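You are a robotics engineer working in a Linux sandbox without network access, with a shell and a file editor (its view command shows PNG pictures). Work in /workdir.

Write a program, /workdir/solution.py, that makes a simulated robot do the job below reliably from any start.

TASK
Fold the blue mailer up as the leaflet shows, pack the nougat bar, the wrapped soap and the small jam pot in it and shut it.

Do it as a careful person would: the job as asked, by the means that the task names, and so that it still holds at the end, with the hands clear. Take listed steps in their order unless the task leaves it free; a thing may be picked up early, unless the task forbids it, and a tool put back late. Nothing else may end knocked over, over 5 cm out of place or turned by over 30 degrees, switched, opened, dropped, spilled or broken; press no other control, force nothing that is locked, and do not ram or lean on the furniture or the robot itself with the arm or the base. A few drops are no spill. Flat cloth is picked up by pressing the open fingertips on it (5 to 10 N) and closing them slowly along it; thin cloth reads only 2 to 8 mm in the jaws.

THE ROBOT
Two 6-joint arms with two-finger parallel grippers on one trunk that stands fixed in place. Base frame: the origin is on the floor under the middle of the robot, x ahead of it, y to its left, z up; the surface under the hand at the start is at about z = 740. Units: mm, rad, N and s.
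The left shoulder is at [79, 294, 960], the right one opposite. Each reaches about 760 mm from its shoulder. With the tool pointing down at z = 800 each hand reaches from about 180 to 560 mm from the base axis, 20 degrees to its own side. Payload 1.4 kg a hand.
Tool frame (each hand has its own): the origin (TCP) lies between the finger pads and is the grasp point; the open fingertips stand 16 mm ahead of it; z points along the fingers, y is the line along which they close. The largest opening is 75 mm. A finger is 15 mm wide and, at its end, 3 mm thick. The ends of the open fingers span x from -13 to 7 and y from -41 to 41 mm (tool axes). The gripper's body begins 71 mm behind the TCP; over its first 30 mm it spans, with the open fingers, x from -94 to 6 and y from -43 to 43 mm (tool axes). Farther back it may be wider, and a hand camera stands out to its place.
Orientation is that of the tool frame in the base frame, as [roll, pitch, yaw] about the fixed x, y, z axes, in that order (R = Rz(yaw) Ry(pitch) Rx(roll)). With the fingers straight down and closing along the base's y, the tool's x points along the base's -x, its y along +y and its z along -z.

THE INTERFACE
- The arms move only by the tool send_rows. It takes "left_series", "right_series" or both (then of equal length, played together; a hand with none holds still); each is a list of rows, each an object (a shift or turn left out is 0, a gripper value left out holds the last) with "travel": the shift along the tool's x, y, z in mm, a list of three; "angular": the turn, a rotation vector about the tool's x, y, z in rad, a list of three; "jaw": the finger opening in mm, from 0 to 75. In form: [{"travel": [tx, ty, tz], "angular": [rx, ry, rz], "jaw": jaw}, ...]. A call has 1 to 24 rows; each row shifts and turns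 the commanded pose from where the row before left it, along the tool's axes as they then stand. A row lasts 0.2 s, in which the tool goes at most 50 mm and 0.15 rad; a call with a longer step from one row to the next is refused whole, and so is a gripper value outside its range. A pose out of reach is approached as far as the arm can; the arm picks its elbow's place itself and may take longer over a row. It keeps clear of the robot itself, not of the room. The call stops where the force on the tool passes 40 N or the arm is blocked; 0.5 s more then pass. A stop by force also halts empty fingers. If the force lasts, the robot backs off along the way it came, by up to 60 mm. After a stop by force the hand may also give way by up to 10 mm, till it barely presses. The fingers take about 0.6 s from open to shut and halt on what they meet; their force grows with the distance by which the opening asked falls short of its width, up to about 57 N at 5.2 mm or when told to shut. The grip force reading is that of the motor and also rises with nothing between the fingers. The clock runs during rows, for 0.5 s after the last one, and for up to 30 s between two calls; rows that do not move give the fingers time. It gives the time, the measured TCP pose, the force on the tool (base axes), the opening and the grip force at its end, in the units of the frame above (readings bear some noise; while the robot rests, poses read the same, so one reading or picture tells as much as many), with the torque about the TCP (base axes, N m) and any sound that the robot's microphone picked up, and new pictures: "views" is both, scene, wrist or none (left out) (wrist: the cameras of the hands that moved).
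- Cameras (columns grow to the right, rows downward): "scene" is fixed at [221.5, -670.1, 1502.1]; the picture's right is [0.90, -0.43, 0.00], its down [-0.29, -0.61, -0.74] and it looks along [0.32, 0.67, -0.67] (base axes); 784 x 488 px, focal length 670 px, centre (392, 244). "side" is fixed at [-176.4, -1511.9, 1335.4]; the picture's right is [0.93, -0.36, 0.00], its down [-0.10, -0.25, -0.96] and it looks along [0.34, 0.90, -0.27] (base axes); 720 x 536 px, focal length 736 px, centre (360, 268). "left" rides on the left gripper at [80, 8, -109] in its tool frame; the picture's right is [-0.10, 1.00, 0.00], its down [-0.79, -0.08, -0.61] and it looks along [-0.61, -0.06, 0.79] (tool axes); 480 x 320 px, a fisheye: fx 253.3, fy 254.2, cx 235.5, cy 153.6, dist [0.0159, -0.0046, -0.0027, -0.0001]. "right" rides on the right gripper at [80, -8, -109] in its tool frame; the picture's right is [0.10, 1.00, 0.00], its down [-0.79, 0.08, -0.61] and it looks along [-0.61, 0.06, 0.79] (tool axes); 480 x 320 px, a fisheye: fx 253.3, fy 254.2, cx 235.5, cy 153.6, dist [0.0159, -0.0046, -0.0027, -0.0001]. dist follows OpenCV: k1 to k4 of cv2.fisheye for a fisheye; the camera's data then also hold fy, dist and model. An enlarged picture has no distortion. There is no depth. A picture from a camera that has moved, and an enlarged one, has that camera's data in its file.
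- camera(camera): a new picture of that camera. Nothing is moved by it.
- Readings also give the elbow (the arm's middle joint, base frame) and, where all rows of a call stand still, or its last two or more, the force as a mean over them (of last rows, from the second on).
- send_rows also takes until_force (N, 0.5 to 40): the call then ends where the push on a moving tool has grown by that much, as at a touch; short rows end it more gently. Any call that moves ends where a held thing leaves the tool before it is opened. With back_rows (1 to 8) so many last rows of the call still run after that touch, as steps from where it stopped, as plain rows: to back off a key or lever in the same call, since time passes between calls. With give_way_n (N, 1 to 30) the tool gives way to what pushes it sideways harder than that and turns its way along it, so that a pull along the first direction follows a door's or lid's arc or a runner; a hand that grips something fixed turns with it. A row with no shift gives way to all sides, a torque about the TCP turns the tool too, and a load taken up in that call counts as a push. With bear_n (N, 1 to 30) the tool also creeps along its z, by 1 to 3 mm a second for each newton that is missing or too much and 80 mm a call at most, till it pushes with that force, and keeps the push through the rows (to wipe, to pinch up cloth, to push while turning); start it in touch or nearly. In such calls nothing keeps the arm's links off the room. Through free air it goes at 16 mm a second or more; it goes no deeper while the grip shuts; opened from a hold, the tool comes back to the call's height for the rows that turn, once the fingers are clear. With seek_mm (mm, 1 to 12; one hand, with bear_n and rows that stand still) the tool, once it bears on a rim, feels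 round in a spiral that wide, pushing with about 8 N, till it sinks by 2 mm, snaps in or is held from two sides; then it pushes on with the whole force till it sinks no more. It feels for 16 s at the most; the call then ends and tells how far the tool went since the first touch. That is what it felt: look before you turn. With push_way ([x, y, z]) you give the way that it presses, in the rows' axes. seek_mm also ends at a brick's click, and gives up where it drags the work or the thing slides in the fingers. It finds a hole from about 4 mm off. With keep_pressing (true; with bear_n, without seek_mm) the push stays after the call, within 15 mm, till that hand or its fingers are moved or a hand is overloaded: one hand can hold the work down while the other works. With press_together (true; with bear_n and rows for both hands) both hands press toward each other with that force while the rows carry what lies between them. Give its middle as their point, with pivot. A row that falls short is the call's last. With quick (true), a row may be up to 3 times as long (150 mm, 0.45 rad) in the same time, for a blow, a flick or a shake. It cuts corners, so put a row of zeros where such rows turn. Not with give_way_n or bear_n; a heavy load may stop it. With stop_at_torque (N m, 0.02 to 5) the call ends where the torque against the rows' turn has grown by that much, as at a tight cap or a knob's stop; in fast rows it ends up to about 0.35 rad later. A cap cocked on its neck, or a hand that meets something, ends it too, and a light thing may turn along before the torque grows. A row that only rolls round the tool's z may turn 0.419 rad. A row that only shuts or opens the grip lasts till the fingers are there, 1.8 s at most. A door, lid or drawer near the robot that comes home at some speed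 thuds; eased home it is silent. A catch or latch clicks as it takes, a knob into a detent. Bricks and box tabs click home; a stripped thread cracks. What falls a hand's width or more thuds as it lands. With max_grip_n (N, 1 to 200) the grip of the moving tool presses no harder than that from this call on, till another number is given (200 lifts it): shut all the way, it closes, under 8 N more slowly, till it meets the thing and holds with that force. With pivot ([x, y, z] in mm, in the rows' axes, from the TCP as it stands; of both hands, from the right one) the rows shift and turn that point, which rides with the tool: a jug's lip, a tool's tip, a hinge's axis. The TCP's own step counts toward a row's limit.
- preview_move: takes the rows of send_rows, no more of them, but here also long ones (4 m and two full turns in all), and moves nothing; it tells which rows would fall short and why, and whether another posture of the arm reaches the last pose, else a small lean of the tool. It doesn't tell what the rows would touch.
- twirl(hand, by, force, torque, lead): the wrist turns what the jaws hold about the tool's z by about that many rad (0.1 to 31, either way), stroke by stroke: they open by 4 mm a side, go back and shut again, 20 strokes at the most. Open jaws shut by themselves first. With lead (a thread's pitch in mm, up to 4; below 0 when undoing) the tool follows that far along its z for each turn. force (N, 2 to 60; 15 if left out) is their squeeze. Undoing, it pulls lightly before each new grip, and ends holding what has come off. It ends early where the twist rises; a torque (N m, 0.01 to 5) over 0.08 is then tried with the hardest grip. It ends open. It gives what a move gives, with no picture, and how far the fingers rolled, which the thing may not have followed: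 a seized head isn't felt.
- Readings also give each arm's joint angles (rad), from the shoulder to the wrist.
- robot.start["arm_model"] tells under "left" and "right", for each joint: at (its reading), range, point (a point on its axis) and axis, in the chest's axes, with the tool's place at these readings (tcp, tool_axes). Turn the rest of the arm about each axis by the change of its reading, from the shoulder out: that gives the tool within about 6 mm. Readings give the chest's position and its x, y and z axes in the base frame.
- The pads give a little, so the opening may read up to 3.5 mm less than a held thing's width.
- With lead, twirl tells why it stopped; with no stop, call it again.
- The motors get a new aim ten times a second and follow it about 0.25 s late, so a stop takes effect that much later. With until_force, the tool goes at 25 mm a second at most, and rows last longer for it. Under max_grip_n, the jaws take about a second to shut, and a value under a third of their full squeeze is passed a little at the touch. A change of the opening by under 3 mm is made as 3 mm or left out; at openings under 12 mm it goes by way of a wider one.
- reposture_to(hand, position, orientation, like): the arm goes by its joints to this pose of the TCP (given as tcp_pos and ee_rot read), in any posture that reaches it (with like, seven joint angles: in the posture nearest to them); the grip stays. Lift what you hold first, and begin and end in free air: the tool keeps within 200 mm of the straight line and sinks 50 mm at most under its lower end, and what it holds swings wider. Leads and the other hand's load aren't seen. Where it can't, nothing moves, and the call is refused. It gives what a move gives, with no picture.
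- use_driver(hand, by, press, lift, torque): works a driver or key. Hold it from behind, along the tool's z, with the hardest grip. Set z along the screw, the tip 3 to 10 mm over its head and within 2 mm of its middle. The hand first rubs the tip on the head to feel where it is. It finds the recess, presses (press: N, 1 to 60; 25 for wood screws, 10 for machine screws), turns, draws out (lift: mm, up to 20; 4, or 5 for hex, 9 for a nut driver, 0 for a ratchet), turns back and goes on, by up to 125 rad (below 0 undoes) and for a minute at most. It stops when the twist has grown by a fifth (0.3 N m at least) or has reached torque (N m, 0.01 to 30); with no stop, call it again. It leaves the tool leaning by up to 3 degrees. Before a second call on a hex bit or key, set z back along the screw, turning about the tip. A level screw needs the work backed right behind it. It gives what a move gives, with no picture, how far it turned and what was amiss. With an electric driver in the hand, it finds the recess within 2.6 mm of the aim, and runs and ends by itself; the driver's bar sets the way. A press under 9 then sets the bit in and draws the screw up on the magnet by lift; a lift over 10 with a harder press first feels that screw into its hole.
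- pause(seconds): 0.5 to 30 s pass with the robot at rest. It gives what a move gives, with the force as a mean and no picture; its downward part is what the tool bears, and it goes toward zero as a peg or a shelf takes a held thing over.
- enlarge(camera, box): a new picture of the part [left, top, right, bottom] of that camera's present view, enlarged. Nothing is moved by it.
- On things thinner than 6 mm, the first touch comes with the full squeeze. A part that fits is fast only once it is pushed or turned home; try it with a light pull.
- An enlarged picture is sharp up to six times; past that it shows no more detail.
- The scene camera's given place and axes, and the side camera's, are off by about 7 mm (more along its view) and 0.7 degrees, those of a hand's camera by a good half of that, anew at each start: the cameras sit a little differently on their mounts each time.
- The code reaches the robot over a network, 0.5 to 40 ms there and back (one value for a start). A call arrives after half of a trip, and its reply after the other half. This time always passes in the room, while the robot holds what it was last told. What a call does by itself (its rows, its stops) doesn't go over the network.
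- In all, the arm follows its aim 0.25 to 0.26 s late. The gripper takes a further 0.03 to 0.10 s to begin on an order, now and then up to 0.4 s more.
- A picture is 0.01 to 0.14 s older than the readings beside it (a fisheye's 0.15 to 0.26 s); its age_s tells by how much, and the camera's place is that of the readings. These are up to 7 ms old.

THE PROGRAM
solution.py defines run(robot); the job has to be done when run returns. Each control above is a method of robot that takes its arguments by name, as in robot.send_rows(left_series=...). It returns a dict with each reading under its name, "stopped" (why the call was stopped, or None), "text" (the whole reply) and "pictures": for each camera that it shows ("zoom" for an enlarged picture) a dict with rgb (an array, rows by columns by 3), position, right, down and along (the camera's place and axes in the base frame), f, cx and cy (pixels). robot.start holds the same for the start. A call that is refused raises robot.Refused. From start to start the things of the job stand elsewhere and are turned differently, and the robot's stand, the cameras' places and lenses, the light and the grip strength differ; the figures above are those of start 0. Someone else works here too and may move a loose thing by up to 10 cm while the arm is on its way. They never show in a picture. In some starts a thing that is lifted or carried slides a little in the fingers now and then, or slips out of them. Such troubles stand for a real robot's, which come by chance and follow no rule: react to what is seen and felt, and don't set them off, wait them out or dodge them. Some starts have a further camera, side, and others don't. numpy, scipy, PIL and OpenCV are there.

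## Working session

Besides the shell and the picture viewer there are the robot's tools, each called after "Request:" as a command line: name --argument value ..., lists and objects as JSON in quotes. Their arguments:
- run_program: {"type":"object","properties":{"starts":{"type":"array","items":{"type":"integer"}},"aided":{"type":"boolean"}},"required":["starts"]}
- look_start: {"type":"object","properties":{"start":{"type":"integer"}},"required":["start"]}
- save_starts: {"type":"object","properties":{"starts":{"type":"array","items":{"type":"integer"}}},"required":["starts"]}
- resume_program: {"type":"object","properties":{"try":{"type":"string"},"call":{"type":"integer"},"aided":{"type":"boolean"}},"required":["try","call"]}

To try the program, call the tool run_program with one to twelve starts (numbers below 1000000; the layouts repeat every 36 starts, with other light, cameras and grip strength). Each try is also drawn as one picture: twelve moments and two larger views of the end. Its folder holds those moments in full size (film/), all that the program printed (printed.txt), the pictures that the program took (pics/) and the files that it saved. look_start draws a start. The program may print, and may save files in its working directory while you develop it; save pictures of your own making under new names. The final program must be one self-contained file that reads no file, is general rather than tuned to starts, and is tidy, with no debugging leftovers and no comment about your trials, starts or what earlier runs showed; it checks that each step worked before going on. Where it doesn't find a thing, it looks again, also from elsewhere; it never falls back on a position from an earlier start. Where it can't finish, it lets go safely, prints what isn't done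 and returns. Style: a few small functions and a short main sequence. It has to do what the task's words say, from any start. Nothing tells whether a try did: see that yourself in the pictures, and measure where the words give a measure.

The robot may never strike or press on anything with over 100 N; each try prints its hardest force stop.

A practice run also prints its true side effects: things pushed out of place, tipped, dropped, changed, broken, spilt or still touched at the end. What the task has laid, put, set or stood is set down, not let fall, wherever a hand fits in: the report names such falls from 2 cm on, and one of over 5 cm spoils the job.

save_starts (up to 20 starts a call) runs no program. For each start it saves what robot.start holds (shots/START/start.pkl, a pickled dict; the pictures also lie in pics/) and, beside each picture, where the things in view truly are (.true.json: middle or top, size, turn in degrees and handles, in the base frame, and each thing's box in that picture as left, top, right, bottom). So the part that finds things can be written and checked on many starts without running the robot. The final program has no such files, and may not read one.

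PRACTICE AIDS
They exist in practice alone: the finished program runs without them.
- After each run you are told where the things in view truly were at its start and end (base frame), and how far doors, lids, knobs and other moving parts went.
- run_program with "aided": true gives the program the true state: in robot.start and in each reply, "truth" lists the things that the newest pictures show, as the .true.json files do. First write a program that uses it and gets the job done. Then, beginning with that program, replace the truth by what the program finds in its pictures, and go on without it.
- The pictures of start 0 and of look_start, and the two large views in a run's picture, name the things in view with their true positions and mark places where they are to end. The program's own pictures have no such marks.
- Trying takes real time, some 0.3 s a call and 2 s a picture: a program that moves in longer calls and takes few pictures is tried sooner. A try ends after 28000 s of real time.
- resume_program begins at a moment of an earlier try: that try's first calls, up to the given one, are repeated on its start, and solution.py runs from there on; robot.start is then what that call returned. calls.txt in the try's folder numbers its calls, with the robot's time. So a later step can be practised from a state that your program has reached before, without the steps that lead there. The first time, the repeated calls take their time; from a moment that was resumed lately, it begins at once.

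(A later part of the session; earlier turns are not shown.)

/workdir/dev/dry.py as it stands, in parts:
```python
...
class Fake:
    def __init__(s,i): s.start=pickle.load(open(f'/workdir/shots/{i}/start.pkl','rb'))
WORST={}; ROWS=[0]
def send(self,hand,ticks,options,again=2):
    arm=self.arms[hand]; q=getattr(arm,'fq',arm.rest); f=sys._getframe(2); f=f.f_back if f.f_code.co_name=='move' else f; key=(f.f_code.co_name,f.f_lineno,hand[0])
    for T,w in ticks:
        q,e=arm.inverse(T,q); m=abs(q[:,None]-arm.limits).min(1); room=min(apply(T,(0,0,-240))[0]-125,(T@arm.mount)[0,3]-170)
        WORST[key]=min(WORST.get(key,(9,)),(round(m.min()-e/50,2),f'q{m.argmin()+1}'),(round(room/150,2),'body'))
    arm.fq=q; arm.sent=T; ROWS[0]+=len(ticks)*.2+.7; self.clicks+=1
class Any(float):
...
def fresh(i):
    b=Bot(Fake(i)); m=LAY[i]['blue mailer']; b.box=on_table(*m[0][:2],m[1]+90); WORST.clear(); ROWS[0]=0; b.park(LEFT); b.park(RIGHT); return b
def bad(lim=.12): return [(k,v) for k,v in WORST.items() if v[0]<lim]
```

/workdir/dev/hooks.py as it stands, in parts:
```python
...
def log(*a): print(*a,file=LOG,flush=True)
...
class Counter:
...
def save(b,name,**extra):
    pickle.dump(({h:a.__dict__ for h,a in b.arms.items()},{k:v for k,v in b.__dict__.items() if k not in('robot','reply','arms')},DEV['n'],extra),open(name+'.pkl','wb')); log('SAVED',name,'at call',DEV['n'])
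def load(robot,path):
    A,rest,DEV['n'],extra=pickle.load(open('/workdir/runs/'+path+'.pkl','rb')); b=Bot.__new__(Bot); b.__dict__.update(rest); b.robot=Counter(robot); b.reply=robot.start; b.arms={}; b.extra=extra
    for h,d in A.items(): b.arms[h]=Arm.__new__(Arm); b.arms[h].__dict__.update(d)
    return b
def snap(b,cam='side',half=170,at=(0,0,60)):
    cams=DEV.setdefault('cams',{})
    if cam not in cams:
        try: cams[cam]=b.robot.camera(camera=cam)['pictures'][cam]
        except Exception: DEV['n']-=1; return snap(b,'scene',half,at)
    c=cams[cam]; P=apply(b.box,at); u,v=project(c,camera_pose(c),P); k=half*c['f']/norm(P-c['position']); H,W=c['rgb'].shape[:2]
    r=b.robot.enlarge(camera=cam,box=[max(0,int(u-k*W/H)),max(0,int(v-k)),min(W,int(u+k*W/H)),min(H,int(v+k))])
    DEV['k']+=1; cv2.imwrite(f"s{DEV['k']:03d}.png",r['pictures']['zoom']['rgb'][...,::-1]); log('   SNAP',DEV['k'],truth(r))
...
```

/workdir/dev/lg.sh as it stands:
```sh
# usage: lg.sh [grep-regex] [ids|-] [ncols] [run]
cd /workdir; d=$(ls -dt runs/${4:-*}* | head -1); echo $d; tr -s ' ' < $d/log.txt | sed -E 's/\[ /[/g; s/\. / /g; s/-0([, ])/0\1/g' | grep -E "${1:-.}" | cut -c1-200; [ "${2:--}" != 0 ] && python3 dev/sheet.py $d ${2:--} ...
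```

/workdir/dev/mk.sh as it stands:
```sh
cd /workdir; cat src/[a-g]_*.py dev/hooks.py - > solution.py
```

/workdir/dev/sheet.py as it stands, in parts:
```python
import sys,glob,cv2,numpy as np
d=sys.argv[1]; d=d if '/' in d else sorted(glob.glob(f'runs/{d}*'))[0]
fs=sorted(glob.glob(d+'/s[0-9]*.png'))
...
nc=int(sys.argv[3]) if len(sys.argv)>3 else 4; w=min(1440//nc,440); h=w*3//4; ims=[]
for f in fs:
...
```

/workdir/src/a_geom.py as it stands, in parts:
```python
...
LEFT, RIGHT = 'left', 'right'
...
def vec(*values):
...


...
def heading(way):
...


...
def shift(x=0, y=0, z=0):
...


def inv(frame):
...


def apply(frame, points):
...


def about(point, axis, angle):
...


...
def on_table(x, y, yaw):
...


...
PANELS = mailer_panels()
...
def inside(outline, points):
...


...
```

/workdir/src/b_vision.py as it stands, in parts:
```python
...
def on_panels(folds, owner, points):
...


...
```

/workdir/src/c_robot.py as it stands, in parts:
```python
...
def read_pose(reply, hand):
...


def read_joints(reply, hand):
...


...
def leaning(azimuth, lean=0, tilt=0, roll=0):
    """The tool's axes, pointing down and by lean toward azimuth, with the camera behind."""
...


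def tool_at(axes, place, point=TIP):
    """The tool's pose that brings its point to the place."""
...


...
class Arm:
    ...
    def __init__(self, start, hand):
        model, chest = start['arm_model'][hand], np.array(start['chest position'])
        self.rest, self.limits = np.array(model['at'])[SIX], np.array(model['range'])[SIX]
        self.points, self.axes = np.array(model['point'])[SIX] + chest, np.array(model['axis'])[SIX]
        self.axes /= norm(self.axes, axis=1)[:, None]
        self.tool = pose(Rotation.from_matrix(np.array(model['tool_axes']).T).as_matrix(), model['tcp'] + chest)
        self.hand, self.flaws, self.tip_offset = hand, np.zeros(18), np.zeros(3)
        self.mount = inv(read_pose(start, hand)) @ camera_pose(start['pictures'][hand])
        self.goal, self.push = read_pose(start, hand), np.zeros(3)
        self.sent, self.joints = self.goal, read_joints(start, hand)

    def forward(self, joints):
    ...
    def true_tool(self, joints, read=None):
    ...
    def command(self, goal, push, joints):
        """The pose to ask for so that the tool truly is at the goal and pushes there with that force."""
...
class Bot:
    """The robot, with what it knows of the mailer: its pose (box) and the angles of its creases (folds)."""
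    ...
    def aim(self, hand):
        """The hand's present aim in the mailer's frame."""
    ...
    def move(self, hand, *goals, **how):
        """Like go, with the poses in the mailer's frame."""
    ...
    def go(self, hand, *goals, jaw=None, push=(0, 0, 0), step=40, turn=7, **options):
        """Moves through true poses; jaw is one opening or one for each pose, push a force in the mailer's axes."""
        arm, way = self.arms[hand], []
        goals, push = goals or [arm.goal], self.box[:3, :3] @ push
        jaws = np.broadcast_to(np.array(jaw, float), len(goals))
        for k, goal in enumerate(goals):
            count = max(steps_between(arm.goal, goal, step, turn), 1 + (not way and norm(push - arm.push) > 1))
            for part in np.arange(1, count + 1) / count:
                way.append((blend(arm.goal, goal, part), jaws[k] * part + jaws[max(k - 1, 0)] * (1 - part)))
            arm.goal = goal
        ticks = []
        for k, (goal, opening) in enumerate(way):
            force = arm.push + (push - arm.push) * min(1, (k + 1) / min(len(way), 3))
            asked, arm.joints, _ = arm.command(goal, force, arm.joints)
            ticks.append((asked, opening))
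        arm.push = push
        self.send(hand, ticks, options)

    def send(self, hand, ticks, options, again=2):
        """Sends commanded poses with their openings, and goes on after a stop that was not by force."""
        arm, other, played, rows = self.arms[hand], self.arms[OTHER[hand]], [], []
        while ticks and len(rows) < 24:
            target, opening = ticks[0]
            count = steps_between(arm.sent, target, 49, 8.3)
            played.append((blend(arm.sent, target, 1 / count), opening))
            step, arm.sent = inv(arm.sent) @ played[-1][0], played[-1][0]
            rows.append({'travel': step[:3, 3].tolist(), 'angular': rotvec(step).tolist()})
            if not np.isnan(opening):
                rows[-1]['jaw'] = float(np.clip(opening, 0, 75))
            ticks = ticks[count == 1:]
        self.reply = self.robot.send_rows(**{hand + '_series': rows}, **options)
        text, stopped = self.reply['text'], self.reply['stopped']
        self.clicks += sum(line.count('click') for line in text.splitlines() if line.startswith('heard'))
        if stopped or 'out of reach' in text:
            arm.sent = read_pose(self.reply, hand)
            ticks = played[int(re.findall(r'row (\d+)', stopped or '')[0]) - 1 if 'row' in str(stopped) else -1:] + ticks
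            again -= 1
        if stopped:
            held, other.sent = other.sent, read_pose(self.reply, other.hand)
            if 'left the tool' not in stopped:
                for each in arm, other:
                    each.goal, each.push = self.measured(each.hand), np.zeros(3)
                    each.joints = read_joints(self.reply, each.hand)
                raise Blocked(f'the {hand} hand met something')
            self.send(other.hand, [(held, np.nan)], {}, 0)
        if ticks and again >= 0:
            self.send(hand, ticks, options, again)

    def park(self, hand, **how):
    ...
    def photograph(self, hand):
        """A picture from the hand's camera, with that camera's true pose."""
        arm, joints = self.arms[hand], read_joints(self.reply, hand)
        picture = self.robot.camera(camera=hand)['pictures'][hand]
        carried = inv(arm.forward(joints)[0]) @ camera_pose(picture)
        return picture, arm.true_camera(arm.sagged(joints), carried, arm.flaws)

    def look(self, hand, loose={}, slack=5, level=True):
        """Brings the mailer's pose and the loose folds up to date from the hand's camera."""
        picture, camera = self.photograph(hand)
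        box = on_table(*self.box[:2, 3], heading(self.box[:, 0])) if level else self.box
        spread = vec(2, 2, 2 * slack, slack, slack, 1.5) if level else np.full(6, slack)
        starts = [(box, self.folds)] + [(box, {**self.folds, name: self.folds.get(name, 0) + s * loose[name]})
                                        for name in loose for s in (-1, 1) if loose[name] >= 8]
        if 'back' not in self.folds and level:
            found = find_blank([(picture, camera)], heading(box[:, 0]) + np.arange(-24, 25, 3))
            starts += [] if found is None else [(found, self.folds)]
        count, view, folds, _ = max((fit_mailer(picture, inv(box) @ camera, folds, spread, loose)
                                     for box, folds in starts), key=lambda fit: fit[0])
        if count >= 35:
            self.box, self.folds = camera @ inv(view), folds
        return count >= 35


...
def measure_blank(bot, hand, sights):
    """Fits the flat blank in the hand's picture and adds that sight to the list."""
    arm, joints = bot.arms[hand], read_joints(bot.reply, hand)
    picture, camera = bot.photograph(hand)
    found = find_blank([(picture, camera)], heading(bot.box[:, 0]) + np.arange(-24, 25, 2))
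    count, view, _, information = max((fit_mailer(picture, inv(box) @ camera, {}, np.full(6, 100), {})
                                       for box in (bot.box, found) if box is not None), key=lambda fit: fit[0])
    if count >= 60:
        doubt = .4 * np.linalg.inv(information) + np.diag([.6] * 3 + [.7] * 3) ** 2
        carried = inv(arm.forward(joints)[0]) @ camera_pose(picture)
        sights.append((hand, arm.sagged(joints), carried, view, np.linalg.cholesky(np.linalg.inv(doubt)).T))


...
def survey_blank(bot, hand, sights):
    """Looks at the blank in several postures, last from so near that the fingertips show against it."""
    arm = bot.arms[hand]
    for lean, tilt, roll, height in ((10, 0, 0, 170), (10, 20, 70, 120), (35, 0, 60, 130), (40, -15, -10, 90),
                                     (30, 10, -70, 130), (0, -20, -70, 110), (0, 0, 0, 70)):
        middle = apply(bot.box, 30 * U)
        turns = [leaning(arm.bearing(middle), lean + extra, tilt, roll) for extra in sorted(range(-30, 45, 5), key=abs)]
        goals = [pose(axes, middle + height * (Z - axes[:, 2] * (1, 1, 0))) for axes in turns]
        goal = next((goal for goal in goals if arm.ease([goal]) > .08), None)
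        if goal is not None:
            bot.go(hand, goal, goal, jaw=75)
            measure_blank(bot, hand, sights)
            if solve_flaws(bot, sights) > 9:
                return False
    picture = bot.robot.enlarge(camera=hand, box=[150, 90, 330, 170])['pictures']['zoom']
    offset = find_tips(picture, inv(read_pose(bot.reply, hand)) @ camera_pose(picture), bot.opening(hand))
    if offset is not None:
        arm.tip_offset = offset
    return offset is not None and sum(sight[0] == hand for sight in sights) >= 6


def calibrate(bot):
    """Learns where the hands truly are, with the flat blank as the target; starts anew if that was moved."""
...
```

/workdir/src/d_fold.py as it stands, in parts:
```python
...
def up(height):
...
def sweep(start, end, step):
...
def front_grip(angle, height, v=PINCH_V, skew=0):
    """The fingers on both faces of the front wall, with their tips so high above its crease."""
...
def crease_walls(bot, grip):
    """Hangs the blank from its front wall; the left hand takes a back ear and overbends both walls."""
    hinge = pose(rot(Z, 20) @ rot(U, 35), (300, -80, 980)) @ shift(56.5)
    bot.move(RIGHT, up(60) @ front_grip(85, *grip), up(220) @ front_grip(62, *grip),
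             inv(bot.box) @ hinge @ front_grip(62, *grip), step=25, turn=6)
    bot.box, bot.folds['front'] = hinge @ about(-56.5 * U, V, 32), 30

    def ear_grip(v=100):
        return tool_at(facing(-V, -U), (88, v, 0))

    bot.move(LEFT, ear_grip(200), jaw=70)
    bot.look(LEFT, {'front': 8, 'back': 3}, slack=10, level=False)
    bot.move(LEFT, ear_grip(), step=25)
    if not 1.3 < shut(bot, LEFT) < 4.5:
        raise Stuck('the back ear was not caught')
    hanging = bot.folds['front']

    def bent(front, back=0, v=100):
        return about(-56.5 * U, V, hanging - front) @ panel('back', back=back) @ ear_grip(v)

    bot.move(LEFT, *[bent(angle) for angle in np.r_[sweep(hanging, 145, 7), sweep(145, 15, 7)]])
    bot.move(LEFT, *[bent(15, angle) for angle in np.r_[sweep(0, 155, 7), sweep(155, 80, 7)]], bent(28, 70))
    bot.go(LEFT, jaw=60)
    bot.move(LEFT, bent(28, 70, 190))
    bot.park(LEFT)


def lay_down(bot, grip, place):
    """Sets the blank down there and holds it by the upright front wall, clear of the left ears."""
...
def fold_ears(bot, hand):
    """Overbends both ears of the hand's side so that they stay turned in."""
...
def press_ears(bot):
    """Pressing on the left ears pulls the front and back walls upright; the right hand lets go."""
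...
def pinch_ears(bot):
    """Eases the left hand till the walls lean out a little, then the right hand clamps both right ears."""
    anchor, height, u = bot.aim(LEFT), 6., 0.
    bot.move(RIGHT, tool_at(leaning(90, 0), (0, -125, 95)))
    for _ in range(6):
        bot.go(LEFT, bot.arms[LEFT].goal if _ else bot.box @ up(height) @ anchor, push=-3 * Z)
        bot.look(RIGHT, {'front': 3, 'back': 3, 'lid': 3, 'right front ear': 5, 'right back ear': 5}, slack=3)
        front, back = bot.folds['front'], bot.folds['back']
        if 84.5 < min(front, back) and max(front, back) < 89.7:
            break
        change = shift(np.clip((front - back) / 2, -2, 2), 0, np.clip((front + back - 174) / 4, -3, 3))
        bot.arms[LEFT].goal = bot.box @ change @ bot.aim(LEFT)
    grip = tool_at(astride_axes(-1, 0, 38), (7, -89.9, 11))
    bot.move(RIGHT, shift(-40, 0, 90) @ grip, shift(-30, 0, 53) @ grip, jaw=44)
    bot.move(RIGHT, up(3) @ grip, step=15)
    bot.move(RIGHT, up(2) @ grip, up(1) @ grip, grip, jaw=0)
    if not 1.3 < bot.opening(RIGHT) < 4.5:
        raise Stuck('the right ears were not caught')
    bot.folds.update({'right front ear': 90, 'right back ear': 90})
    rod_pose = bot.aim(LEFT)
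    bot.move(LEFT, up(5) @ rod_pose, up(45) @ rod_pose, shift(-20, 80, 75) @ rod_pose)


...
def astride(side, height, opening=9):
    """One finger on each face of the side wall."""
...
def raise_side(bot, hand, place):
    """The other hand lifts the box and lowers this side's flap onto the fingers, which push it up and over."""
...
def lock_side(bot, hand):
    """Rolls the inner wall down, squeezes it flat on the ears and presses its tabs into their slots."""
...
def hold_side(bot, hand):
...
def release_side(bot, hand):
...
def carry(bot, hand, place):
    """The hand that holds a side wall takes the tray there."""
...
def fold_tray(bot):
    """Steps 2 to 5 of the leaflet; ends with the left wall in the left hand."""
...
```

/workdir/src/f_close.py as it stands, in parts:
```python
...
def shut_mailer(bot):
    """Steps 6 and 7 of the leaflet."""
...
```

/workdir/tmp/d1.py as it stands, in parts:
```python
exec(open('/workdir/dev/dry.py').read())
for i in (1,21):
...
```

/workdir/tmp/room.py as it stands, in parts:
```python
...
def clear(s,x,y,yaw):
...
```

```bash
cd /workdir; python3 - <<'E'
import re
def sub(f,a,b,n=1):
    s=open(f).read(); assert s.count(a)>=1,(f,a); open(f,'w').write(s.replace(a,b) if n==0 else s.replace(a,b,n))
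f='src/c_robot.py'
sub(f,"""        self.goal, self.push = read_pose(start, hand), np.zeros(3)
        self.sent, self.joints = self.goal, read_joints(start, hand)
""","""        self.goal, self.sent, self.push = read_pose(start, hand), read_pose(start, hand), np.zeros(3)
""")
sub(f,"        ticks = []\n","        ticks, joints = [], read_joints(self.reply, hand)\n")
sub(f,"asked, arm.joints, _ = arm.command(goal, force, arm.joints)","asked, joints, _ = arm.command(goal, force, joints)")
sub(f,"                    each.joints = read_joints(self.reply, each.hand)\n","")
sub(f,"""        arm, joints = self.arms[hand], read_joints(self.reply, hand)
        picture = self.robot.camera""","""        self.reply = self.robot.pause(seconds=.5)
        arm, joints = self.arms[hand], read_joints(self.reply, hand)
        picture = self.robot.camera""")
sub(f,"""    arm, joints = bot.arms[hand], read_joints(bot.reply, hand)
    picture, camera = bot.photograph(hand)
""","""    picture, camera = bot.photograph(hand)
    arm, joints = bot.arms[hand], read_joints(bot.reply, hand)
""")
sub(f,"bot.go(hand, goal, goal, jaw=75)","bot.go(hand, goal, jaw=75)")
f='src/d_fold.py'
sub(f,"""    bot.look(LEFT, {'front': 8, 'back': 3}, slack=10, level=False)
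""","")
sub(f,"bot.box, bot.folds['front'] = hinge @ about(-56.5 * U, V, 32), 30\n","hanging = 28\n    bot.box = hinge @ about(-56.5 * U, V, 62 - hanging)\n")
sub(f,"    hanging = bot.folds['front']\n","")
sub(f,"""    bot.move(LEFT, *[bent(angle) for angle in np.r_[sweep(hanging, 145, 7), sweep(145, 15, 7)]])
    bot.move(LEFT, *[bent(15, angle) for angle in np.r_[sweep(0, 155, 7), sweep(155, 80, 7)]], bent(28, 70))
""","""    bot.move(LEFT, *map(bent, sweep(hanging, 148, 7)))
    bot.move(LEFT, *map(bent, sweep(148, 15, 7)))
    bot.move(LEFT, *[bent(15, angle) for angle in sweep(0, 160, 7)])
    bot.robot.pause(seconds=4)
    bot.move(LEFT, *[bent(15, angle) for angle in sweep(160, 80, 7)], bent(28, 70))
""")
sub(f,"""    anchor, height, u = bot.aim(LEFT), 6., 0.
    bot.move(RIGHT, tool_at(leaning(90, 0), (0, -125, 95)))
    for _ in range(6):
        bot.go(LEFT, bot.arms[LEFT].goal if _ else bot.box @ up(height) @ anchor, push=-3 * Z)
""","""    change = up(6)
    bot.move(RIGHT, tool_at(leaning(90, 0), (0, -125, 95)))
    for _ in range(6):
        bot.move(LEFT, change @ bot.aim(LEFT), push=-3 * Z)
""")
sub(f,"        bot.arms[LEFT].goal = bot.box @ change @ bot.aim(LEFT)\n","")
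# look: always level
f='src/c_robot.py'
sub(f,"def look(self, hand, loose={}, slack=5, level=True):","def look(self, hand, loose={}, slack=5):")
sub(f,"""        box = on_table(*self.box[:2, 3], heading(self.box[:, 0])) if level else self.box
        spread = vec(2, 2, 2 * slack, slack, slack, 1.5) if level else np.full(6, slack)
""","""        box, spread = on_table(*self.box[:2, 3], heading(self.box[:, 0])), vec(2, 2, 2 * slack, slack, slack, 1.5)
""")
sub(f,"if 'back' not in self.folds and level:","if 'back' not in self.folds:")
E
sh dev/mk.sh <<'E'
def run(robot):
    b=Bot(Counter(robot))
    try:
        calibrate(b); log('tips',b.arms[LEFT].tip_offset,b.arms[RIGHT].tip_offset); fold_tray(b); save(b,'tray')
    except Stuck as e: log('STUCK',e)
    snap(b)
E
```

```text
(no output)
```

Request:
run_program --starts '[1]' --aided true

```text
start 1: the program ran to its end; ended at 228 s after 154 calls; force stops 0; side effects: gift mailer right front ear is still touched; gift mailer left front ear is still touched; gift mailer left back ear is still touched; picture: runs/052_start1/film.png
truly, at the start (base frame, mm): blue mailer middle [357.0, -116.0, 741.0], turned -90.0 degrees; nougat bar middle [606.0, 113.0, 748.0], turned 103.0 degrees; blue mailer inside top [361.0, -116.0, 743.0], turned -90.0 degrees; wrapped soap middle [484.0, 109.0, 750.0], turned -23.0 degrees; small jam pot middle [332.0, 160.0, 755.0], turned -97.0 degrees; blue mailer front wall middle [270.0, -116.0, 741.0], turned to 0.0 degrees (shut 90.0, open 0.0); blue mailer right front ear middle [271.0, -231.0, 741.0], turned to -0.0 degrees (shut 90.0, open 0.0); blue mailer right outer wall middle [356.0, -240.0, 741.0], turned to -0.0 degrees (shut 90.0, open 0.0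); blue mailer left front ear middle [272.0, -1.0, 741.0], turned to -0.0 degrees (shut 90.0, open 0.0); blue mailer back wall middle [444.0, -117.0, 741.0], turned to -0.0 degrees (shut 90.0, open 0.0); blue mailer left outer wall middle [358.0, 8.0, 741.0], turned to -0.0 degrees (shut 90.0, open 0.0); blue mailer right wall top middle [356.0, -274.0, 741.0], turned to 0.0 degrees (shut 90.0, open 0.0); blue mailer right back ear middle [442.0, -232.0, 741.0], turned to 0.0 degrees (shut 90.0, open 0.0); blue mailer left wall top middle [358.0, 42.0, 741.0], turned to 0.0 degrees (shut 90.0, open 0.0); blue mailer right inner wall middle [356.0, -307.0, 741.0], turned to 0.0 degrees (shut 90.0, open 0.0); blue mailer left back ear middle [443.0, -2.0, 741.0], turned to 0.0 degrees (shut 90.0, open 0.0)
truly, at the end (base frame, mm): blue mailer middle [421.0, -257.0, 741.0], turned -94.0 degrees; nougat bar middle [606.0, 113.0, 748.0], turned 103.0 degrees; blue mailer inside top [425.0, -257.0, 743.0], turned -94.0 degrees; wrapped soap middle [484.0, 110.0, 750.0], turned -22.0 degrees; small jam pot middle [332.0, 160.0, 755.0], turned -97.0 degrees; blue mailer right front ear middle [364.0, -344.0, 780.0], turned to 89.6 degrees (shut 90.0, open 0.0); blue mailer right outer wall middle [413.0, -381.0, 742.0], turned to 0.0 degrees (shut 90.0, open 0.0); blue mailer left front ear middle [376.0, -159.0, 779.0], turned to 79.3 degrees (shut 90.0, open 0.0); blue mailer right wall top middle [411.0, -415.0, 742.0], turned to -0.0 degrees (shut 90.0, open 0.0); blue mailer left back ear middle [461.0, -169.0, 773.0], turned to 88.6 degrees (shut 90.0, open 0.0); blue mailer right back ear middle [449.0, -350.0, 773.0], turned to 87.6 degrees (shut 90.0, open 0.0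); blue mailer left outer wall middle [429.0, -133.0, 742.0], turned to 0.2 degrees (shut 90.0, open 0.0); blue mailer right inner wall middle [409.0, -448.0, 742.0], turned to -0.0 degrees (shut 90.0, open 0.0); blue mailer left lid wing middle [471.0, -156.0, 855.0], turned to -0.4 degrees (shut 90.0, open 0.0); blue mailer front wall middle [348.0, -252.0, 767.0], turned to 57.4 degrees (shut 90.0, open 0.0); blue mailer back wall middle [480.0, -261.0, 772.0], turned to 85.3 degrees (shut 90.0, open 0.0)
truly, parts that move: blue mailer front wall turns from 90 (shut) to 0 (open) degrees: 0 at the start, 0 to 138.4 on the way, 57.4 at the end; blue mailer right front ear turns from 90 (shut) to 0 (open) degrees: -0 at the start, -2.8 to 171.6 on the way, 89.6 at the end; blue mailer right outer wall turns from 90 (shut) to 0 (open) degrees: -0 at the start, -1.2 to 0.3 on the way, 0 at the end; blue mailer left front ear turns from 90 (shut) to 0 (open) degrees: -0 at the start, -2.8 to 164.9 on the way, 79.3 at the end; blue mailer back wall turns from 90 (shut) to 0 (open) degrees: -0 at the start, -0.2 to 92.4 on the way, 85.3 at the end; blue mailer left outer wall turns from 90 (shut) to 0 (open) degrees: -0 at the start, -6.1 to 2.3 on the way, 0.2 at the end; blue mailer right wall top turns from 90 (shut) to 0 (open) degrees: 0 at the start, 0 to 0 on the way, -0 at the end; blue mailer right back ear turns from 90 (shut) to 0 (open) degrees: 0 at the start, -1.4 to 172 on the way, 87.6 at the end
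```

```bash
cd /workdir; sh dev/lg.sh 'cal 1[2-9]|tips|LOOK|crease|lay_down|ears|FAIL|TEXT' 5,6,7,8,9,10 3 | cut -c1-170
```

```text
runs/052_start1
 cal 12 1.6
 cal 13 1.8
 cal 14 2.0
 cal 15 2.1
 cal 16 2.1
tips [-3.4 -3.6 4.2] [-6.8 4.3 10.3]
 LOOK 1 r hover_at_front n=119/185 d [1 0 0 0 0 0.] box 358,-114,-0.4 f=0.3(0.0) | 357,-116,0] y0 t0
 LOOK 2 r hover_at_front n=116/185 d [0 0 0 0 1 0.] box 359,-113,-0.4 f=14.3(14.3) | 357,-116,1] y0 t0
 LOOK 3 r hover_at_front n=113/180 d [0 0 1 2 0 0.] box 360,-113,-0.2 f=20.6(20.7) | 359,-116,1] y0 t0
 LOOK 4 r pinch_front n=78/117 d [0 0 -4 2 -1 -0.] box 363,-114,-1.3 f=87.0(84.9) | 362,-116,2] y-1 t1
SAVED crease_walls at call 78
79 r 108 crease_walls to -66,-12,254 e -1,-2,-2 F 0,0,0 w 2.9 | fw=27 [335,-54,208] y18 t49
80 l 111 crease_walls to 88,200,0 e 1,1,0 F 3,2,2 w 70.1 | fw=27 [335,-54,208] y18 t49
81 l 112 crease_walls to 88,100,0 e -1,2,1 F -1,2,-1 w 70.1 | fw=27 [335,-54,208] y18 t49
82 l 113 crease_walls to 88,100,0 e 0,1,1 F 0,1,1 w 2.2 | fw=29 [337,-55,209] y18 t47
83 l 118 crease_walls to -129,100,125 e 10,1,7 F 2,-1,9 w 2.2 | lbe=4 fw=138 bw=8 [320,-114,281] y19 t80
84 l 122 crease_walls to 84,100,-33 e 1,0,3 F 2,0,3 w 2.2 | fw=18 l=6 [327,-54,201] y18 t56
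85 l 127 crease_walls to 27,100,-8 e -6,0,21 F 0,3,6 w 2.2 | fw=46 low=-6 [326,-62,207] y20 t39
87 l 135 crease_walls to 67,100,30 e -1,0,0 F -1,2,-5 w 2.2 | fw=32 bw=67 [335,-55,208] y18 t46
88 l 136 crease_walls to 67,100,30 e -1,1,0 F 0,0,0 w 59.8 | fw=32 bw=67 [335,-55,209] y18 t46
89 l 138 crease_walls to 67,190,30 e 0,0,0 F 1,-2,-1 w 59.8 | fw=32 bw=67 [335,-55,209] y18 t46
90 l 140 crease_walls to 187,303,-135 e -1,0,2 F -1,0,1 w 59.8 | fw=32 bw=67 [336,-55,209] y18 t46
SAVED lay_down at call 90
91 r 144 lay_down to -58,-25,43 e 0,0,0 F -4,-1,2 w 2.9 | fw=86 bw=66 [394,-282,2] y-13 t2
92 r 146 lay_down to -76,-25,36 e 1,1,0 F 2,1,-2 w 35.8 | fw=60 bw=66 [395,-283,0] y-12 t0
93 r 147 lay_down to -103,-55,88 e 1,0,-1 F -2,-1,-2 w 35.8 | fw=60 bw=66 [395,-283,0] y-12 t0
 LOOK 5 r lay_down n=101/119 d [0 0 -1 3 -1 -0.] box 397,-282,-12.3 f=58.8(59.7) b=66.4(65.8) l=0.0(0.4) | 395,-283,0] y-12 t0
96 r 150 lay_down to -73,-55,29 e 0,1,-2 F -3,-2,2 w 29.8 | fw=60 bw=66 [395,-283,0] y-12 t0
97 r 151 lay_down to -68,-55,31 e 1,1,0 F -3,0,1 w 2.4 | fw=68 bw=66 [397,-283,1] y-13 t1
98 r 152 lay_down to -57,-55,33 e 1,1,-1 F -2,0,8 w 2.4 | bw=66 [396,-283,0] y-13 t0
99 r 153 lay_down to -57,-55,33 e 2,-1,-1 F 2,0,14 w 2.4 | bw=66 [396,-283,0] y-13 t0
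SAVED fold_ears_left at call 99
100 l 157 fold_ears to -78,138,125 e 0,1,2 F -5,4,-1 w 0.0 | bw=66 [396,-283,0] y-13 t0
 LOOK 6 l fold_ears n=201/227 d [0 0 -2 1 -2 1.] box 395,-282,-12.5 b=65.2(65.9) l=1.0(?) | 396,-283,0] y-13 t0
103 l 160 fold_ears to -78,98,35 e 1,1,1 F -5,3,2 w 0.0 | bw=66 [396,-283,0] y-13 t0
104 l 163 fold_ears to -44,57,35 e 6,-1,2 F 8,-5,-3 w 0.0 | lfe=165 bw=66 [397,-283,0] y-13 t0
105 l 165 fold_ears to -11,109,105 e 0,0,-1 F 5,-4,-1 w 0.0 | lfe=84 [397,-283,0] y-13 t0
106 l 169 fold_ears to 56,212,103 e -1,0,0 F 0,0,-1 w 0.0 | bw=66 [397,-283,0] y-13 t0
 LOOK 7 l fold_ears n=131/147 d [1 0 0 4 2 -1.] box 400,-280,-12.5 b=65.4(65.9) l=1.2(?) lfe=87.0(?) | 397,-283,0] y-13 t0
109 l 171 fold_ears to 82,124,14 e 2,2,2 F -10,4,3 w 0.0 | lfe=84 [397,-283,0] y-13 t0
110 l 174 fold_ears to 63,52,24 e -1,1,1 F -6,5,2 w 0.0 | lbe=172 bw=55 lfe=84 [397,-283,0] y-13 t0
111 l 176 fold_ears to 41,65,99 e 1,0,0 F 7,-5,-3 w 0.0 | lfe=84 bw=56 [397,-283,0] y-13 t0
SAVED press_ears at call 111
112 l 178 press_ears to 38,73,96 e 1,1,1 F -6,4,4 w 0.0 | lfe=84 bw=56 [397,-283,0] y-13 t0
113 l 179 press_ears to 38,73,63 e -6,-1,-2 F -7,3,10 w 0.0 | lbe=95 lfe=84 bw=61 [397,-283,0] y-13 t0
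114 l 181 press_ears to 0,73,47 e 0,2,-2 F 4,-3,5 w 0.0 | lfe=77 [397,-283,0] y-13 t0
115 l 182 press_ears to 0,73,47 e -3,4,-10 F 1,1,19 w 0.0 | lfe=77 [397,-283,0] y-13 t0
116 r 183 press_ears to -61,-56,33 e 0,0,-1 F 3,0,-1 w 40.3 | lfe=77 lbe=88 [397,-283,1] y-13 t0
117 r 184 press_ears to -60,-137,119 e 0,1,-1 F -3,1,-1 w 40.3 | lfe=77 lbe=87 [397,-283,1] y-13 t0
SAVED fold_ears_right at call 117
118 r 185 fold_ears to -77,-149,125 e 1,2,-1 F 3,0,0 w 0.0 | lfe=76 lbe=87 [397,-283,1] y-13 t0
 LOOK 8 r fold_ears n=170/247 d [-2 0 -1 1 -4 0.] box 399,-284,-12.9 b=89.5(91.1) l=2.6(0.3) | 397,-283,1] y-13 t0
121 r 187 fold_ears to -77,-109,35 e 0,2,1 F 0,-2,2 w 0.0 | lfe=76 lbe=87 [397,-284,1] y-13 t0
122 r 191 fold_ears to -44,-63,35 e 10,-2,1 F 5,-2,-1 w 0.0 | rfe=172 lfe=73 lbe=84 fw=92 [400,-286,1] y-11 t0
123 r 192 fold_ears to -12,-115,105 e -1,1,-2 F 1,1,-2 w 0.0 | lfe=72 lbe=84 fw=92 bw=92 [400,-286,1] y-11 t0
124 r 196 fold_ears to 48,-212,120 e 0,0,0 F -1,1,1 w 0.0 | lfe=72 lbe=84 fw=92 bw=92 [400,-286,1] y-11 t0
 LOOK 9 r fold_ears n=110/124 d [-1 0 7 4 -2 0.] box 403,-286,-10.9 b=91.3(92.4) l=2.1(0.3) rfe=87.0(?) | 400,-286,1] y-11 t0
127 r 199 fold_ears to 72,-124,30 e 0,1,-2 F 3,-4,-2 w 0.0 | lfe=72 lbe=84 [400,-286,1] y-10 t0
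128 r 203 fold_ears to 51,-52,30 e -2,1,-3 F -3,0,-1 w 0.0 | rbe=172 lfe=72 lbe=84 bw=92 [400,-287,1] y-11 t1
129 r 204 fold_ears to 28,-65,100 e 1,1,-2 F 0,1,-2 w 0.0 | lfe=72 lbe=84 rbe=97 bw=92 [400,-287,1] y-10 t1
SAVED pinch_ears at call 129
131 r 210 pinch_ears to 0,-125,95 e 4,-11,2 F 5,-4,2 w 0.0 | lfe=70 lbe=84 rlw=-9 l=47 [416,-288,4] y-2 t2
132 l 211 pinch_ears to -2,77,54 e 0,3,-4 F 5,-1,-4 w 0.0 | lfe=75 lbe=85 rlw=-7 l=45 fw=84 bw=92 [414,-283,0] y-2 t0
 LOOK 10 r pinch_ears n=7/222 d [0 0 0 0 0 0.] box 403,-286,-10.9 f=90.0(83.8) b=91.3(92.4) l=2.1(44.6) rfe=87.0(87.9) rbe=87.0(?) | 414,-283,0] y-2 t0
135 l 213 pinch_ears to -3,77,56 e 0,2,-6 F 3,0,0 w 0.0 | lfe=76 lbe=85 rlw=-7 l=45 fw=83 bw=92 [414,-283,0] y-2 t0
 LOOK 11 r pinch_ears n=7/223 d [0 0 0 0 0 0.] box 403,-286,-10.9 f=90.0(82.7) b=91.3(92.4) l=2.1(44.6) rfe=87.0(87.9) rbe=87.0(87.8) | 414,-283,0] y-2 t0
138 l 215 pinch_ears to -3,77,58 e -1,3,-9 F 2,-1,-1 w 0.0 | lbe=85 lfe=76 rlw=-6 l=45 bw=92 [414,-281,0] y-2 t0
 LOOK 12 r pinch_ears n=15/224 d [0 0 0 0 0 0.] box 403,-286,-10.9 f=90.0(?) b=91.3(92.4) l=2.1(44.6) rfe=87.0(87.9) rbe=87.0(87.8) | 414,-281,0] y-2 t0
141 l 217 pinch_ears to -4,77,60 e -2,3,-11 F 2,0,-3 w 0.0 | lbe=85 lfe=76 rlw=-6 l=45 bw=92 fw=60 [414,-281,0] y-2 t0
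 LOOK 13 r pinch_ears n=17/224 d [0 0 0 0 0 0.] box 403,-286,-10.9 f=90.0(59.9) b=91.3(92.4) l=2.1(44.6) rfe=87.0(87.9) rbe=87.0(87.8) | 414,-281,0] y-2 t0
144 l 219 pinch_ears to -5,77,62 e -2,3,-11 F 3,-2,-3 w 0.0 | lbe=85 lfe=76 rlw=-6 l=45 bw=92 fw=60 [413,-280,0] y-2 t0
 LOOK 14 r pinch_ears n=16/223 d [0 0 0 0 0 0.] box 403,-286,-10.9 f=90.0(59.9) b=91.3(92.4) l=2.1(44.6) rfe=87.0(87.9) rbe=87.0(87.8) | 413,-280,0] y-2 t0
147 l 221 pinch_ears to -5,77,63 e -2,4,-12 F 3,-1,-3 w 0.0 | lfe=76 lbe=85 rlw=-6 l=44 bw=92 fw=60 [413,-280,0] y-2 t0
 LOOK 15 r pinch_ears n=18/223 d [0 0 0 0 0 0.] box 403,-286,-10.9 f=90.0(59.9) b=91.3(92.4) l=2.1(44.5) rfe=87.0(87.9) rbe=87.0(87.8) | 413,-280,0] y-2 t0
150 r 225 pinch_ears to -23,-90,64 e 1,-1,0 F 0,1,3 w 43.9 | lfe=79 fw=58 bw=87 l=24 [421,-257,0] y-4 t0
151 r 227 pinch_ears to 7,-90,14 e 2,0,0 F -2,-1,3 w 43.9 | rfe=122 lfe=79 fw=58 bw=86 [421,-257,0] y-4 t0
152 r 228 pinch_ears to 7,-90,11 e 1,1,0 F 1,0,2 w 0.0 | lfe=79 fw=57 bw=85 [421,-257,0] y-4 t0
FAIL Stuck('the right ears were not caught')
STUCK the right ears were not caught
```

View /workdir/tmp/a.png

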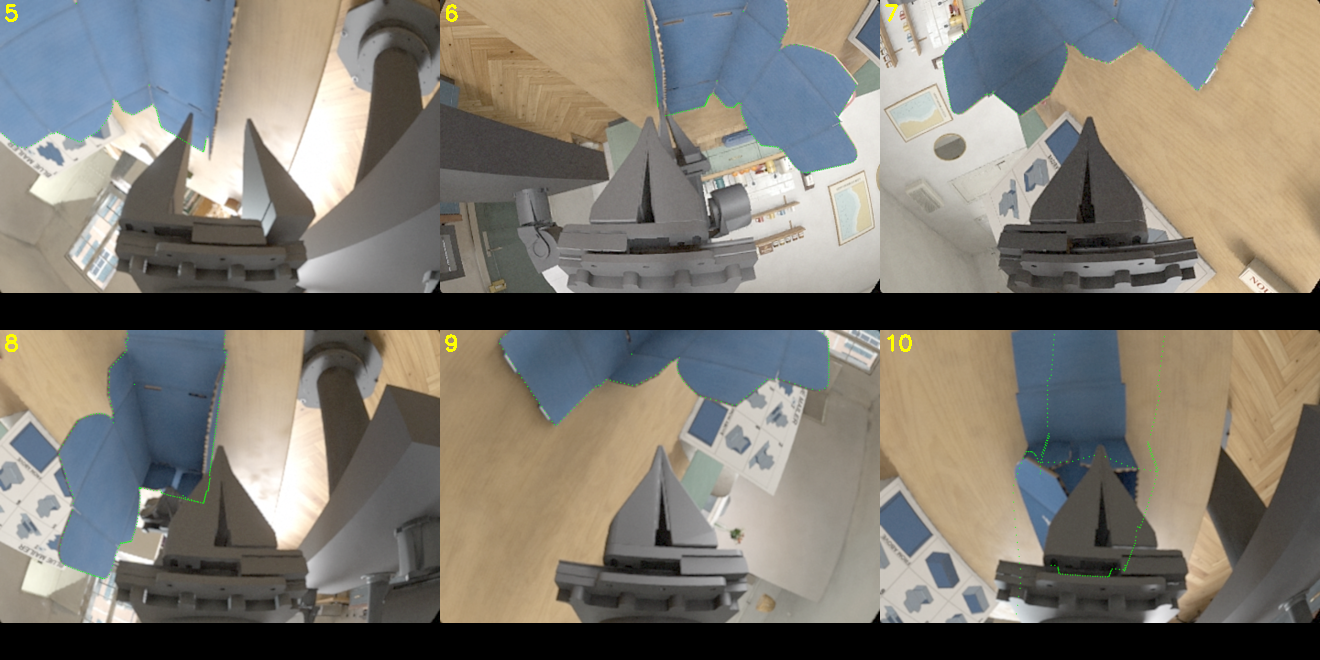

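```bash
cd /workdir; cat tmp/d1.py; python3 - <<'E'
s=open('dev/dry.py').read()
s=s.replace("    arm.fq=q; arm.sent=T;","""        G=arm.true_tool(q); P=apply(inv(G)@self.box,cloud(self.folds)); d=hand_dist(P)
        k=d.argmin(); NEAR[key]=min(NEAR.get(key,(999,)),(round(d[k]),OWN[k]))
    arm.fq=q; arm.sent=T; self.reply={**self.reply,hand+'_joint angles':np.insert(q,2,0)};""")
s=s.replace("WORST={};","""GRID=np.array([(u,v,0.) for u in np.arange(-117,283,7) for v in np.arange(-221,222,7)]); _o=[];_p=[]
for i,(n,(*_,o)) in enumerate(PANELS.items()): m=inside(o,GRID); _p+=list(GRID[m])+[(*c,0) for c in o]; _o+=[i]*(m.sum()+len(o))
_o=np.array(_o);_p=np.array(_p); OWN=[list(PANELS)[i] for i in _o]
def cloud(f): return on_panels(f,_o,_p)
def boxd(P,lo,hi): return norm(np.maximum(0,np.maximum(vec(*lo)-P,P-vec(*hi))),axis=1)
def hand_dist(P):
    cyl=np.hypot(np.maximum(0,np.hypot(P[:,0]+44,P[:,1])-32),np.maximum(0,np.maximum(-250-P[:,2],P[:,2]+85)))
    return np.min([boxd(P,(-100,-45,-85),(10,45,-52)),cyl,boxd(P,(0,-20,-128),(100,20,-98))],0)
NEAR={}
def near(lim=12): return [(k,v) for k,v in NEAR.items() if v[0]<lim]
WORST={};""")
s=s.replace("WORST.clear();","WORST.clear(); NEAR.clear();").replace("    def __init__(s,i):","    def pause(s,**k): pass\n    def __init__(s,i):")
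open('dev/dry.py','w').write(s)
E
cat > tmp/d2.py <<'E'
exec(open('/workdir/dev/dry.py').read())
b=fresh(1); b.folds={'front':87}; b.move(RIGHT,front_grip(88,42)); grip=(42,-25); x=395
crease_walls(b,grip); lay_down(b,grip,on_table(x,-280,-12)); fold_ears(b,LEFT); press_ears(b); fold_ears(b,RIGHT); pinch_ears(b)
raise_side(b, LEFT, on_table(x - 10, -175, -25)); lock_side(b, LEFT); hold_side(b, LEFT); release_side(b, RIGHT)
raise_side(b, RIGHT, on_table(x + 5, -175, -10)); lock_side(b, RIGHT); b.move(RIGHT, shift(-30, -120) @ astride(-1, 160)); b.park(RIGHT); carry(b, LEFT, on_table(x, -185, -40)); release_side(b,LEFT)
shut_mailer(b)
for x in bad(): print(x)
for x in near(): print(x)
E
python3 tmp/d2.py
```

```text
exec(open('/workdir/dev/dry.py').read())
for i in (1,21):
    b=fresh(i); fold_tray(b); release_side(b,LEFT); b.park(LEFT); shut_mailer(b); print(i,ROWS)
    for x in bad(): print('  ',*x)
for i in range(36):
    b=fresh(i); B=b.box; slide_into_reach(b); d=(b.box-B)[:2,3],round(heading(b.box[:,0])-heading(B[:,0])); take_front_wall(b)
    if bad(.08) or d[0].any() or d[1]: print(i,*d,bad(.08))
(('park', 184, 'l'), (np.float64(0.08), 'q4'))
(('lay_down', 169, 'r'), (np.float64(0.06), 'q3'))
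(('lay_down', 170, 'r'), (np.float64(0.11), 'q3'))
(('fold_ears', 212, 'r'), (np.float64(0.1), 'q6'))
(('release_side', 337, 'r'), (np.float64(0.06), 'body'))
(('raise_side', 296, 'r'), (np.float64(0.08), 'body'))
(('squeeze_wing', 15, 'r'), (np.float64(0.08), 'q4'))
(('crease_walls', 141, 'l'), (0, 'left inner'))
(('shut', 20, 'l'), (0, 'left inner'))
(('crease_walls', 148, 'l'), (0, 'left inner'))
(('crease_walls', 149, 'l'), (0, 'left inner'))
(('crease_walls', 150, 'l'), (0, 'left inner'))
(('crease_walls', 152, 'l'), (0, 'left inner'))
(('crease_walls', 153, 'l'), (0, 'left inner'))
(('fold_ears', 221, 'l'), (11, 'left inner'))
(('fold_ears', 222, 'l'), (0, 'left wing'))
(('fold_ears', 223, 'l'), (5, 'left front ear'))
(('press_ears', 235, 'l'), (11, 'left inner'))
(('press_ears', 236, 'l'), (0, 'left inner'))
(('press_ears', 237, 'l'), (0, 'left outer'))
(('fold_ears', 218, 'r'), (9, 'tuck'))
(('fold_ears', 222, 'r'), (0, 'front'))
(('fold_ears', 223, 'r'), (3, 'right wing'))
(('pinch_ears', 251, 'r'), (0, 'lid'))
(('pinch_ears', 253, 'l'), (0, 'left outer'))
(('pinch_ears', 260, 'r'), (0, 'tuck'))
(('pinch_ears', 261, 'r'), (7, 'right front ear'))
(('pinch_ears', 262, 'r'), (4, 'right front ear'))
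(('raise_side', 297, 'r'), (11, 'lid'))
(('raise_side', 300, 'r'), (0, 'front'))
(('raise_side', 303, 'l'), (11, 'left wing'))
(('lock_side', 310, 'l'), (8, 'front'))
(('lock_side', 312, 'l'), (4, 'front'))
(('lock_side', 313, 'l'), (7, 'front'))
(('lock_side', 314, 'l'), (8, 'front'))
(('lock_side', 315, 'l'), (10, 'tuck'))
(('lock_side', 317, 'l'), (11, 'lid'))
(('lock_side', 320, 'l'), (10, 'tuck'))
(('release_side', 337, 'r'), (3, 'right front ear'))
(('raise_side', 300, 'l'), (8, 'front'))
(('lock_side', 310, 'r'), (9, 'front'))
(('lock_side', 312, 'r'), (5, 'front'))
(('lock_side', 313, 'r'), (8, 'front'))
(('lock_side', 314, 'r'), (9, 'front'))
(('carry', 344, 'l'), (0, 'left wing'))
(('carry', 346, 'l'), (9, 'front'))
(('carry', 344, 'r'), (6, 'lid'))
(('shut_mailer', 72, 'l'), (0, 'tuck'))
(('squeeze_wing', 16, 'l'), (0, 'left wing'))
(('squeeze_wing', 16, 'r'), (0, 'right wing'))
(('shut', 20, 'r'), (0, 'tuck'))
(('leave_wing', 24, 'r'), (0, 'tuck'))
(('fold_tuck', 48, 'r'), (2, 'tuck'))
(('fold_tuck', 51, 'r'), (0, 'tuck'))
(('lower_lid', 58, 'r'), (0, 'tuck'))
(('lower_lid', 60, 'r'), (11, 'left wing'))
```

```bash
cd /workdir; cat > dev/ed.py <<'E'
def sub(f,a,b,n=1):
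    import glob
    f=glob.glob(f'/workdir/src/{f}_*.py')[0] if len(f)==1 else f
    s=open(f).read(); assert s.count(a)>=1,(f,a); open(f,'w').write(s.replace(a,b) if n==0 else s.replace(a,b,n))
E
python3 - <<'E'
exec(open('dev/ed.py').read())
sub('d',"""    bot.move(RIGHT, tool_at(leaning(90, 0), (0, -125, 95)))
""","""    bot.move(RIGHT, shift(-60, -90, 20) @ bot.aim(RIGHT), tool_at(leaning(0, 25), (-45, -185, 120)),
             tool_at(leaning(90), (-45, -185, 120)), tool_at(leaning(90), (-5, -140, 95)))
""")
sub('d',"""    bot.move(RIGHT, shift(-40, 0, 90) @ grip, shift(-30, 0, 53) @ grip, jaw=44)
""","""    bot.move(RIGHT, tool_at(leaning(90), (-60, -150, 110)), shift(-70, -40, 100) @ grip, shift(-40, 0, 80) @ grip,
             shift(-30, 0, 53) @ grip, jaw=44)
""")
E
python3 tmp/d2.py | grep pinch_ears
sh dev/mk.sh <<'E'
def run(robot):
    b=load(robot,'052_start1/pinch_ears'); x=395
    try:
        pinch_ears(b)
        raise_side(b, LEFT, on_table(x - 10, -175, -25)); lock_side(b, LEFT); hold_side(b, LEFT); release_side(b, RIGHT)
        raise_side(b, RIGHT, on_table(x + 5, -175, -10)); lock_side(b, RIGHT); b.move(RIGHT, shift(-30, -120) @ astride(-1, 160)); b.park(RIGHT); carry(b, LEFT, on_table(x, -185, -40)); save(b,'tray')
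    except Stuck as e: log('STUCK',e)
    snap(b)
E
```

```text
(('pinch_ears', 261, 'r'), (np.float64(0.0), 'body'))
(('pinch_ears', 254, 'l'), (0, 'left outer'))
(('pinch_ears', 263, 'r'), (7, 'right front ear'))
(('pinch_ears', 264, 'r'), (4, 'right front ear'))
```

```bash
cd /workdir; sed -i 's/shift(-70, -40, 100) @ grip/shift(-52, -40, 100) @ grip/' src/d_fold.py; python3 tmp/d2.py | grep pinch_ears; sed -n '/^def run/,$p' solution.py > tmp/run.py; sh dev/mk.sh < tmp/run.py
```

```text
(('pinch_ears', 254, 'l'), (0, 'left outer'))
(('pinch_ears', 263, 'r'), (7, 'right front ear'))
(('pinch_ears', 264, 'r'), (4, 'right front ear'))
```

Request:
resume_program --try "052_start1" --call 129 --aided true

```text
start 1: the program ran to its end; ended at 246 s after 27 calls; force stops 0; side effects: gift mailer right front ear is still touched; gift mailer right back ear is still touched; picture: runs/053_start1/film.png
truly, at the start (base frame, mm): blue mailer middle [357.0, -116.0, 741.0], turned -90.0 degrees; nougat bar middle [606.0, 113.0, 748.0], turned 103.0 degrees; blue mailer inside top [361.0, -116.0, 743.0], turned -90.0 degrees; wrapped soap middle [484.0, 109.0, 750.0], turned -23.0 degrees; small jam pot middle [332.0, 160.0, 755.0], turned -97.0 degrees; blue mailer front wall middle [270.0, -116.0, 741.0], turned to 0.0 degrees (shut 90.0, open 0.0); blue mailer right front ear middle [271.0, -231.0, 741.0], turned to -0.0 degrees (shut 90.0, open 0.0); blue mailer right outer wall middle [356.0, -240.0, 741.0], turned to -0.0 degrees (shut 90.0, open 0.0); blue mailer left front ear middle [272.0, -1.0, 741.0], turned to -0.0 degrees (shut 90.0, open 0.0); blue mailer back wall middle [444.0, -117.0, 741.0], turned to -0.0 degrees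 (shut 90.0, open 0.0); blue mailer left outer wall middle [358.0, 8.0, 741.0], turned to -0.0 degrees (shut 90.0, open 0.0); blue mailer right wall top middle [356.0, -274.0, 741.0], turned to 0.0 degrees (shut 90.0, open 0.0); blue mailer right back ear middle [442.0, -232.0, 741.0], turned to 0.0 degrees (shut 90.0, open 0.0); blue mailer left wall top middle [358.0, 42.0, 741.0], turned to 0.0 degrees (shut 90.0, open 0.0); blue mailer right inner wall middle [356.0, -307.0, 741.0], turned to 0.0 degrees (shut 90.0, open 0.0); blue mailer left back ear middle [443.0, -2.0, 741.0], turned to 0.0 degrees (shut 90.0, open 0.0)
truly, at the end (base frame, mm): blue mailer middle [387.0, -178.0, 742.0], turned -115.0 degrees; nougat bar middle [606.0, 113.0, 748.0], turned 103.0 degrees; blue mailer inside top [390.0, -179.0, 743.0], turned -115.0 degrees; wrapped soap middle [484.0, 110.0, 750.0], turned -22.0 degrees; small jam pot middle [332.0, 160.0, 755.0], turned -97.0 degrees; blue mailer right front ear middle [319.0, -245.0, 772.0], turned to 89.6 degrees (shut 90.0, open 0.0); blue mailer right back ear middle [378.0, -273.0, 772.0], turned to 89.6 degrees (shut 90.0, open 0.0); blue mailer right outer wall middle [334.0, -290.0, 742.0], turned to 0.8 degrees (shut 90.0, open 0.0); blue mailer left front ear middle [395.0, -60.0, 772.0], turned to 37.1 degrees (shut 90.0, open 0.0); blue mailer right wall top middle [319.0, -320.0, 742.0], turned to 1.3 degrees (shut 90.0, open 0.0); blue mailer left back ear middle [455.0, -109.0, 772.0], turned to 87.9 degrees (shut 90.0, open 0.0); blue mailer left inner wall middle [448.0, -46.0, 780.0], turned to 24.9 degrees (shut 90.0, open 0.0); blue mailer left lid wing middle [486.0, -109.0, 859.0], turned to 0.0 degrees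 (shut 90.0, open 0.0); blue mailer left outer wall middle [439.0, -65.0, 743.0], turned to 2.6 degrees (shut 90.0, open 0.0); blue mailer right inner wall middle [305.0, -350.0, 744.0], turned to 1.3 degrees (shut 90.0, open 0.0); blue mailer front wall middle [335.0, -153.0, 772.0], turned to 87.9 degrees (shut 90.0, open 0.0)
truly, parts that move: blue mailer front wall turns from 90 (shut) to 0 (open) degrees: 0 at the start, 0 to 138.4 on the way, 87.9 at the end; blue mailer right front ear turns from 90 (shut) to 0 (open) degrees: -0 at the start, -2.8 to 171.6 on the way, 89.6 at the end; blue mailer right outer wall turns from 90 (shut) to 0 (open) degrees: -0 at the start, -1.2 to 3.5 on the way, 0.8 at the end; blue mailer left front ear turns from 90 (shut) to 0 (open) degrees: -0 at the start, -2.8 to 164.9 on the way, 37.1 at the end; blue mailer back wall turns from 90 (shut) to 0 (open) degrees: -0 at the start, -0.2 to 92.4 on the way, 88 at the end; blue mailer left outer wall turns from 90 (shut) to 0 (open) degrees: -0 at the start, -6.1 to 18.8 on the way, 2.6 at the end; blue mailer right wall top turns from 90 (shut) to 0 (open) degrees: 0 at the start, 0 to 1.5 on the way, 1.3 at the end; blue mailer right back ear turns from 90 (shut) to 0 (open) degrees: 0 at the start, -1.4 to 172 on the way, 89.6 at the end
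```

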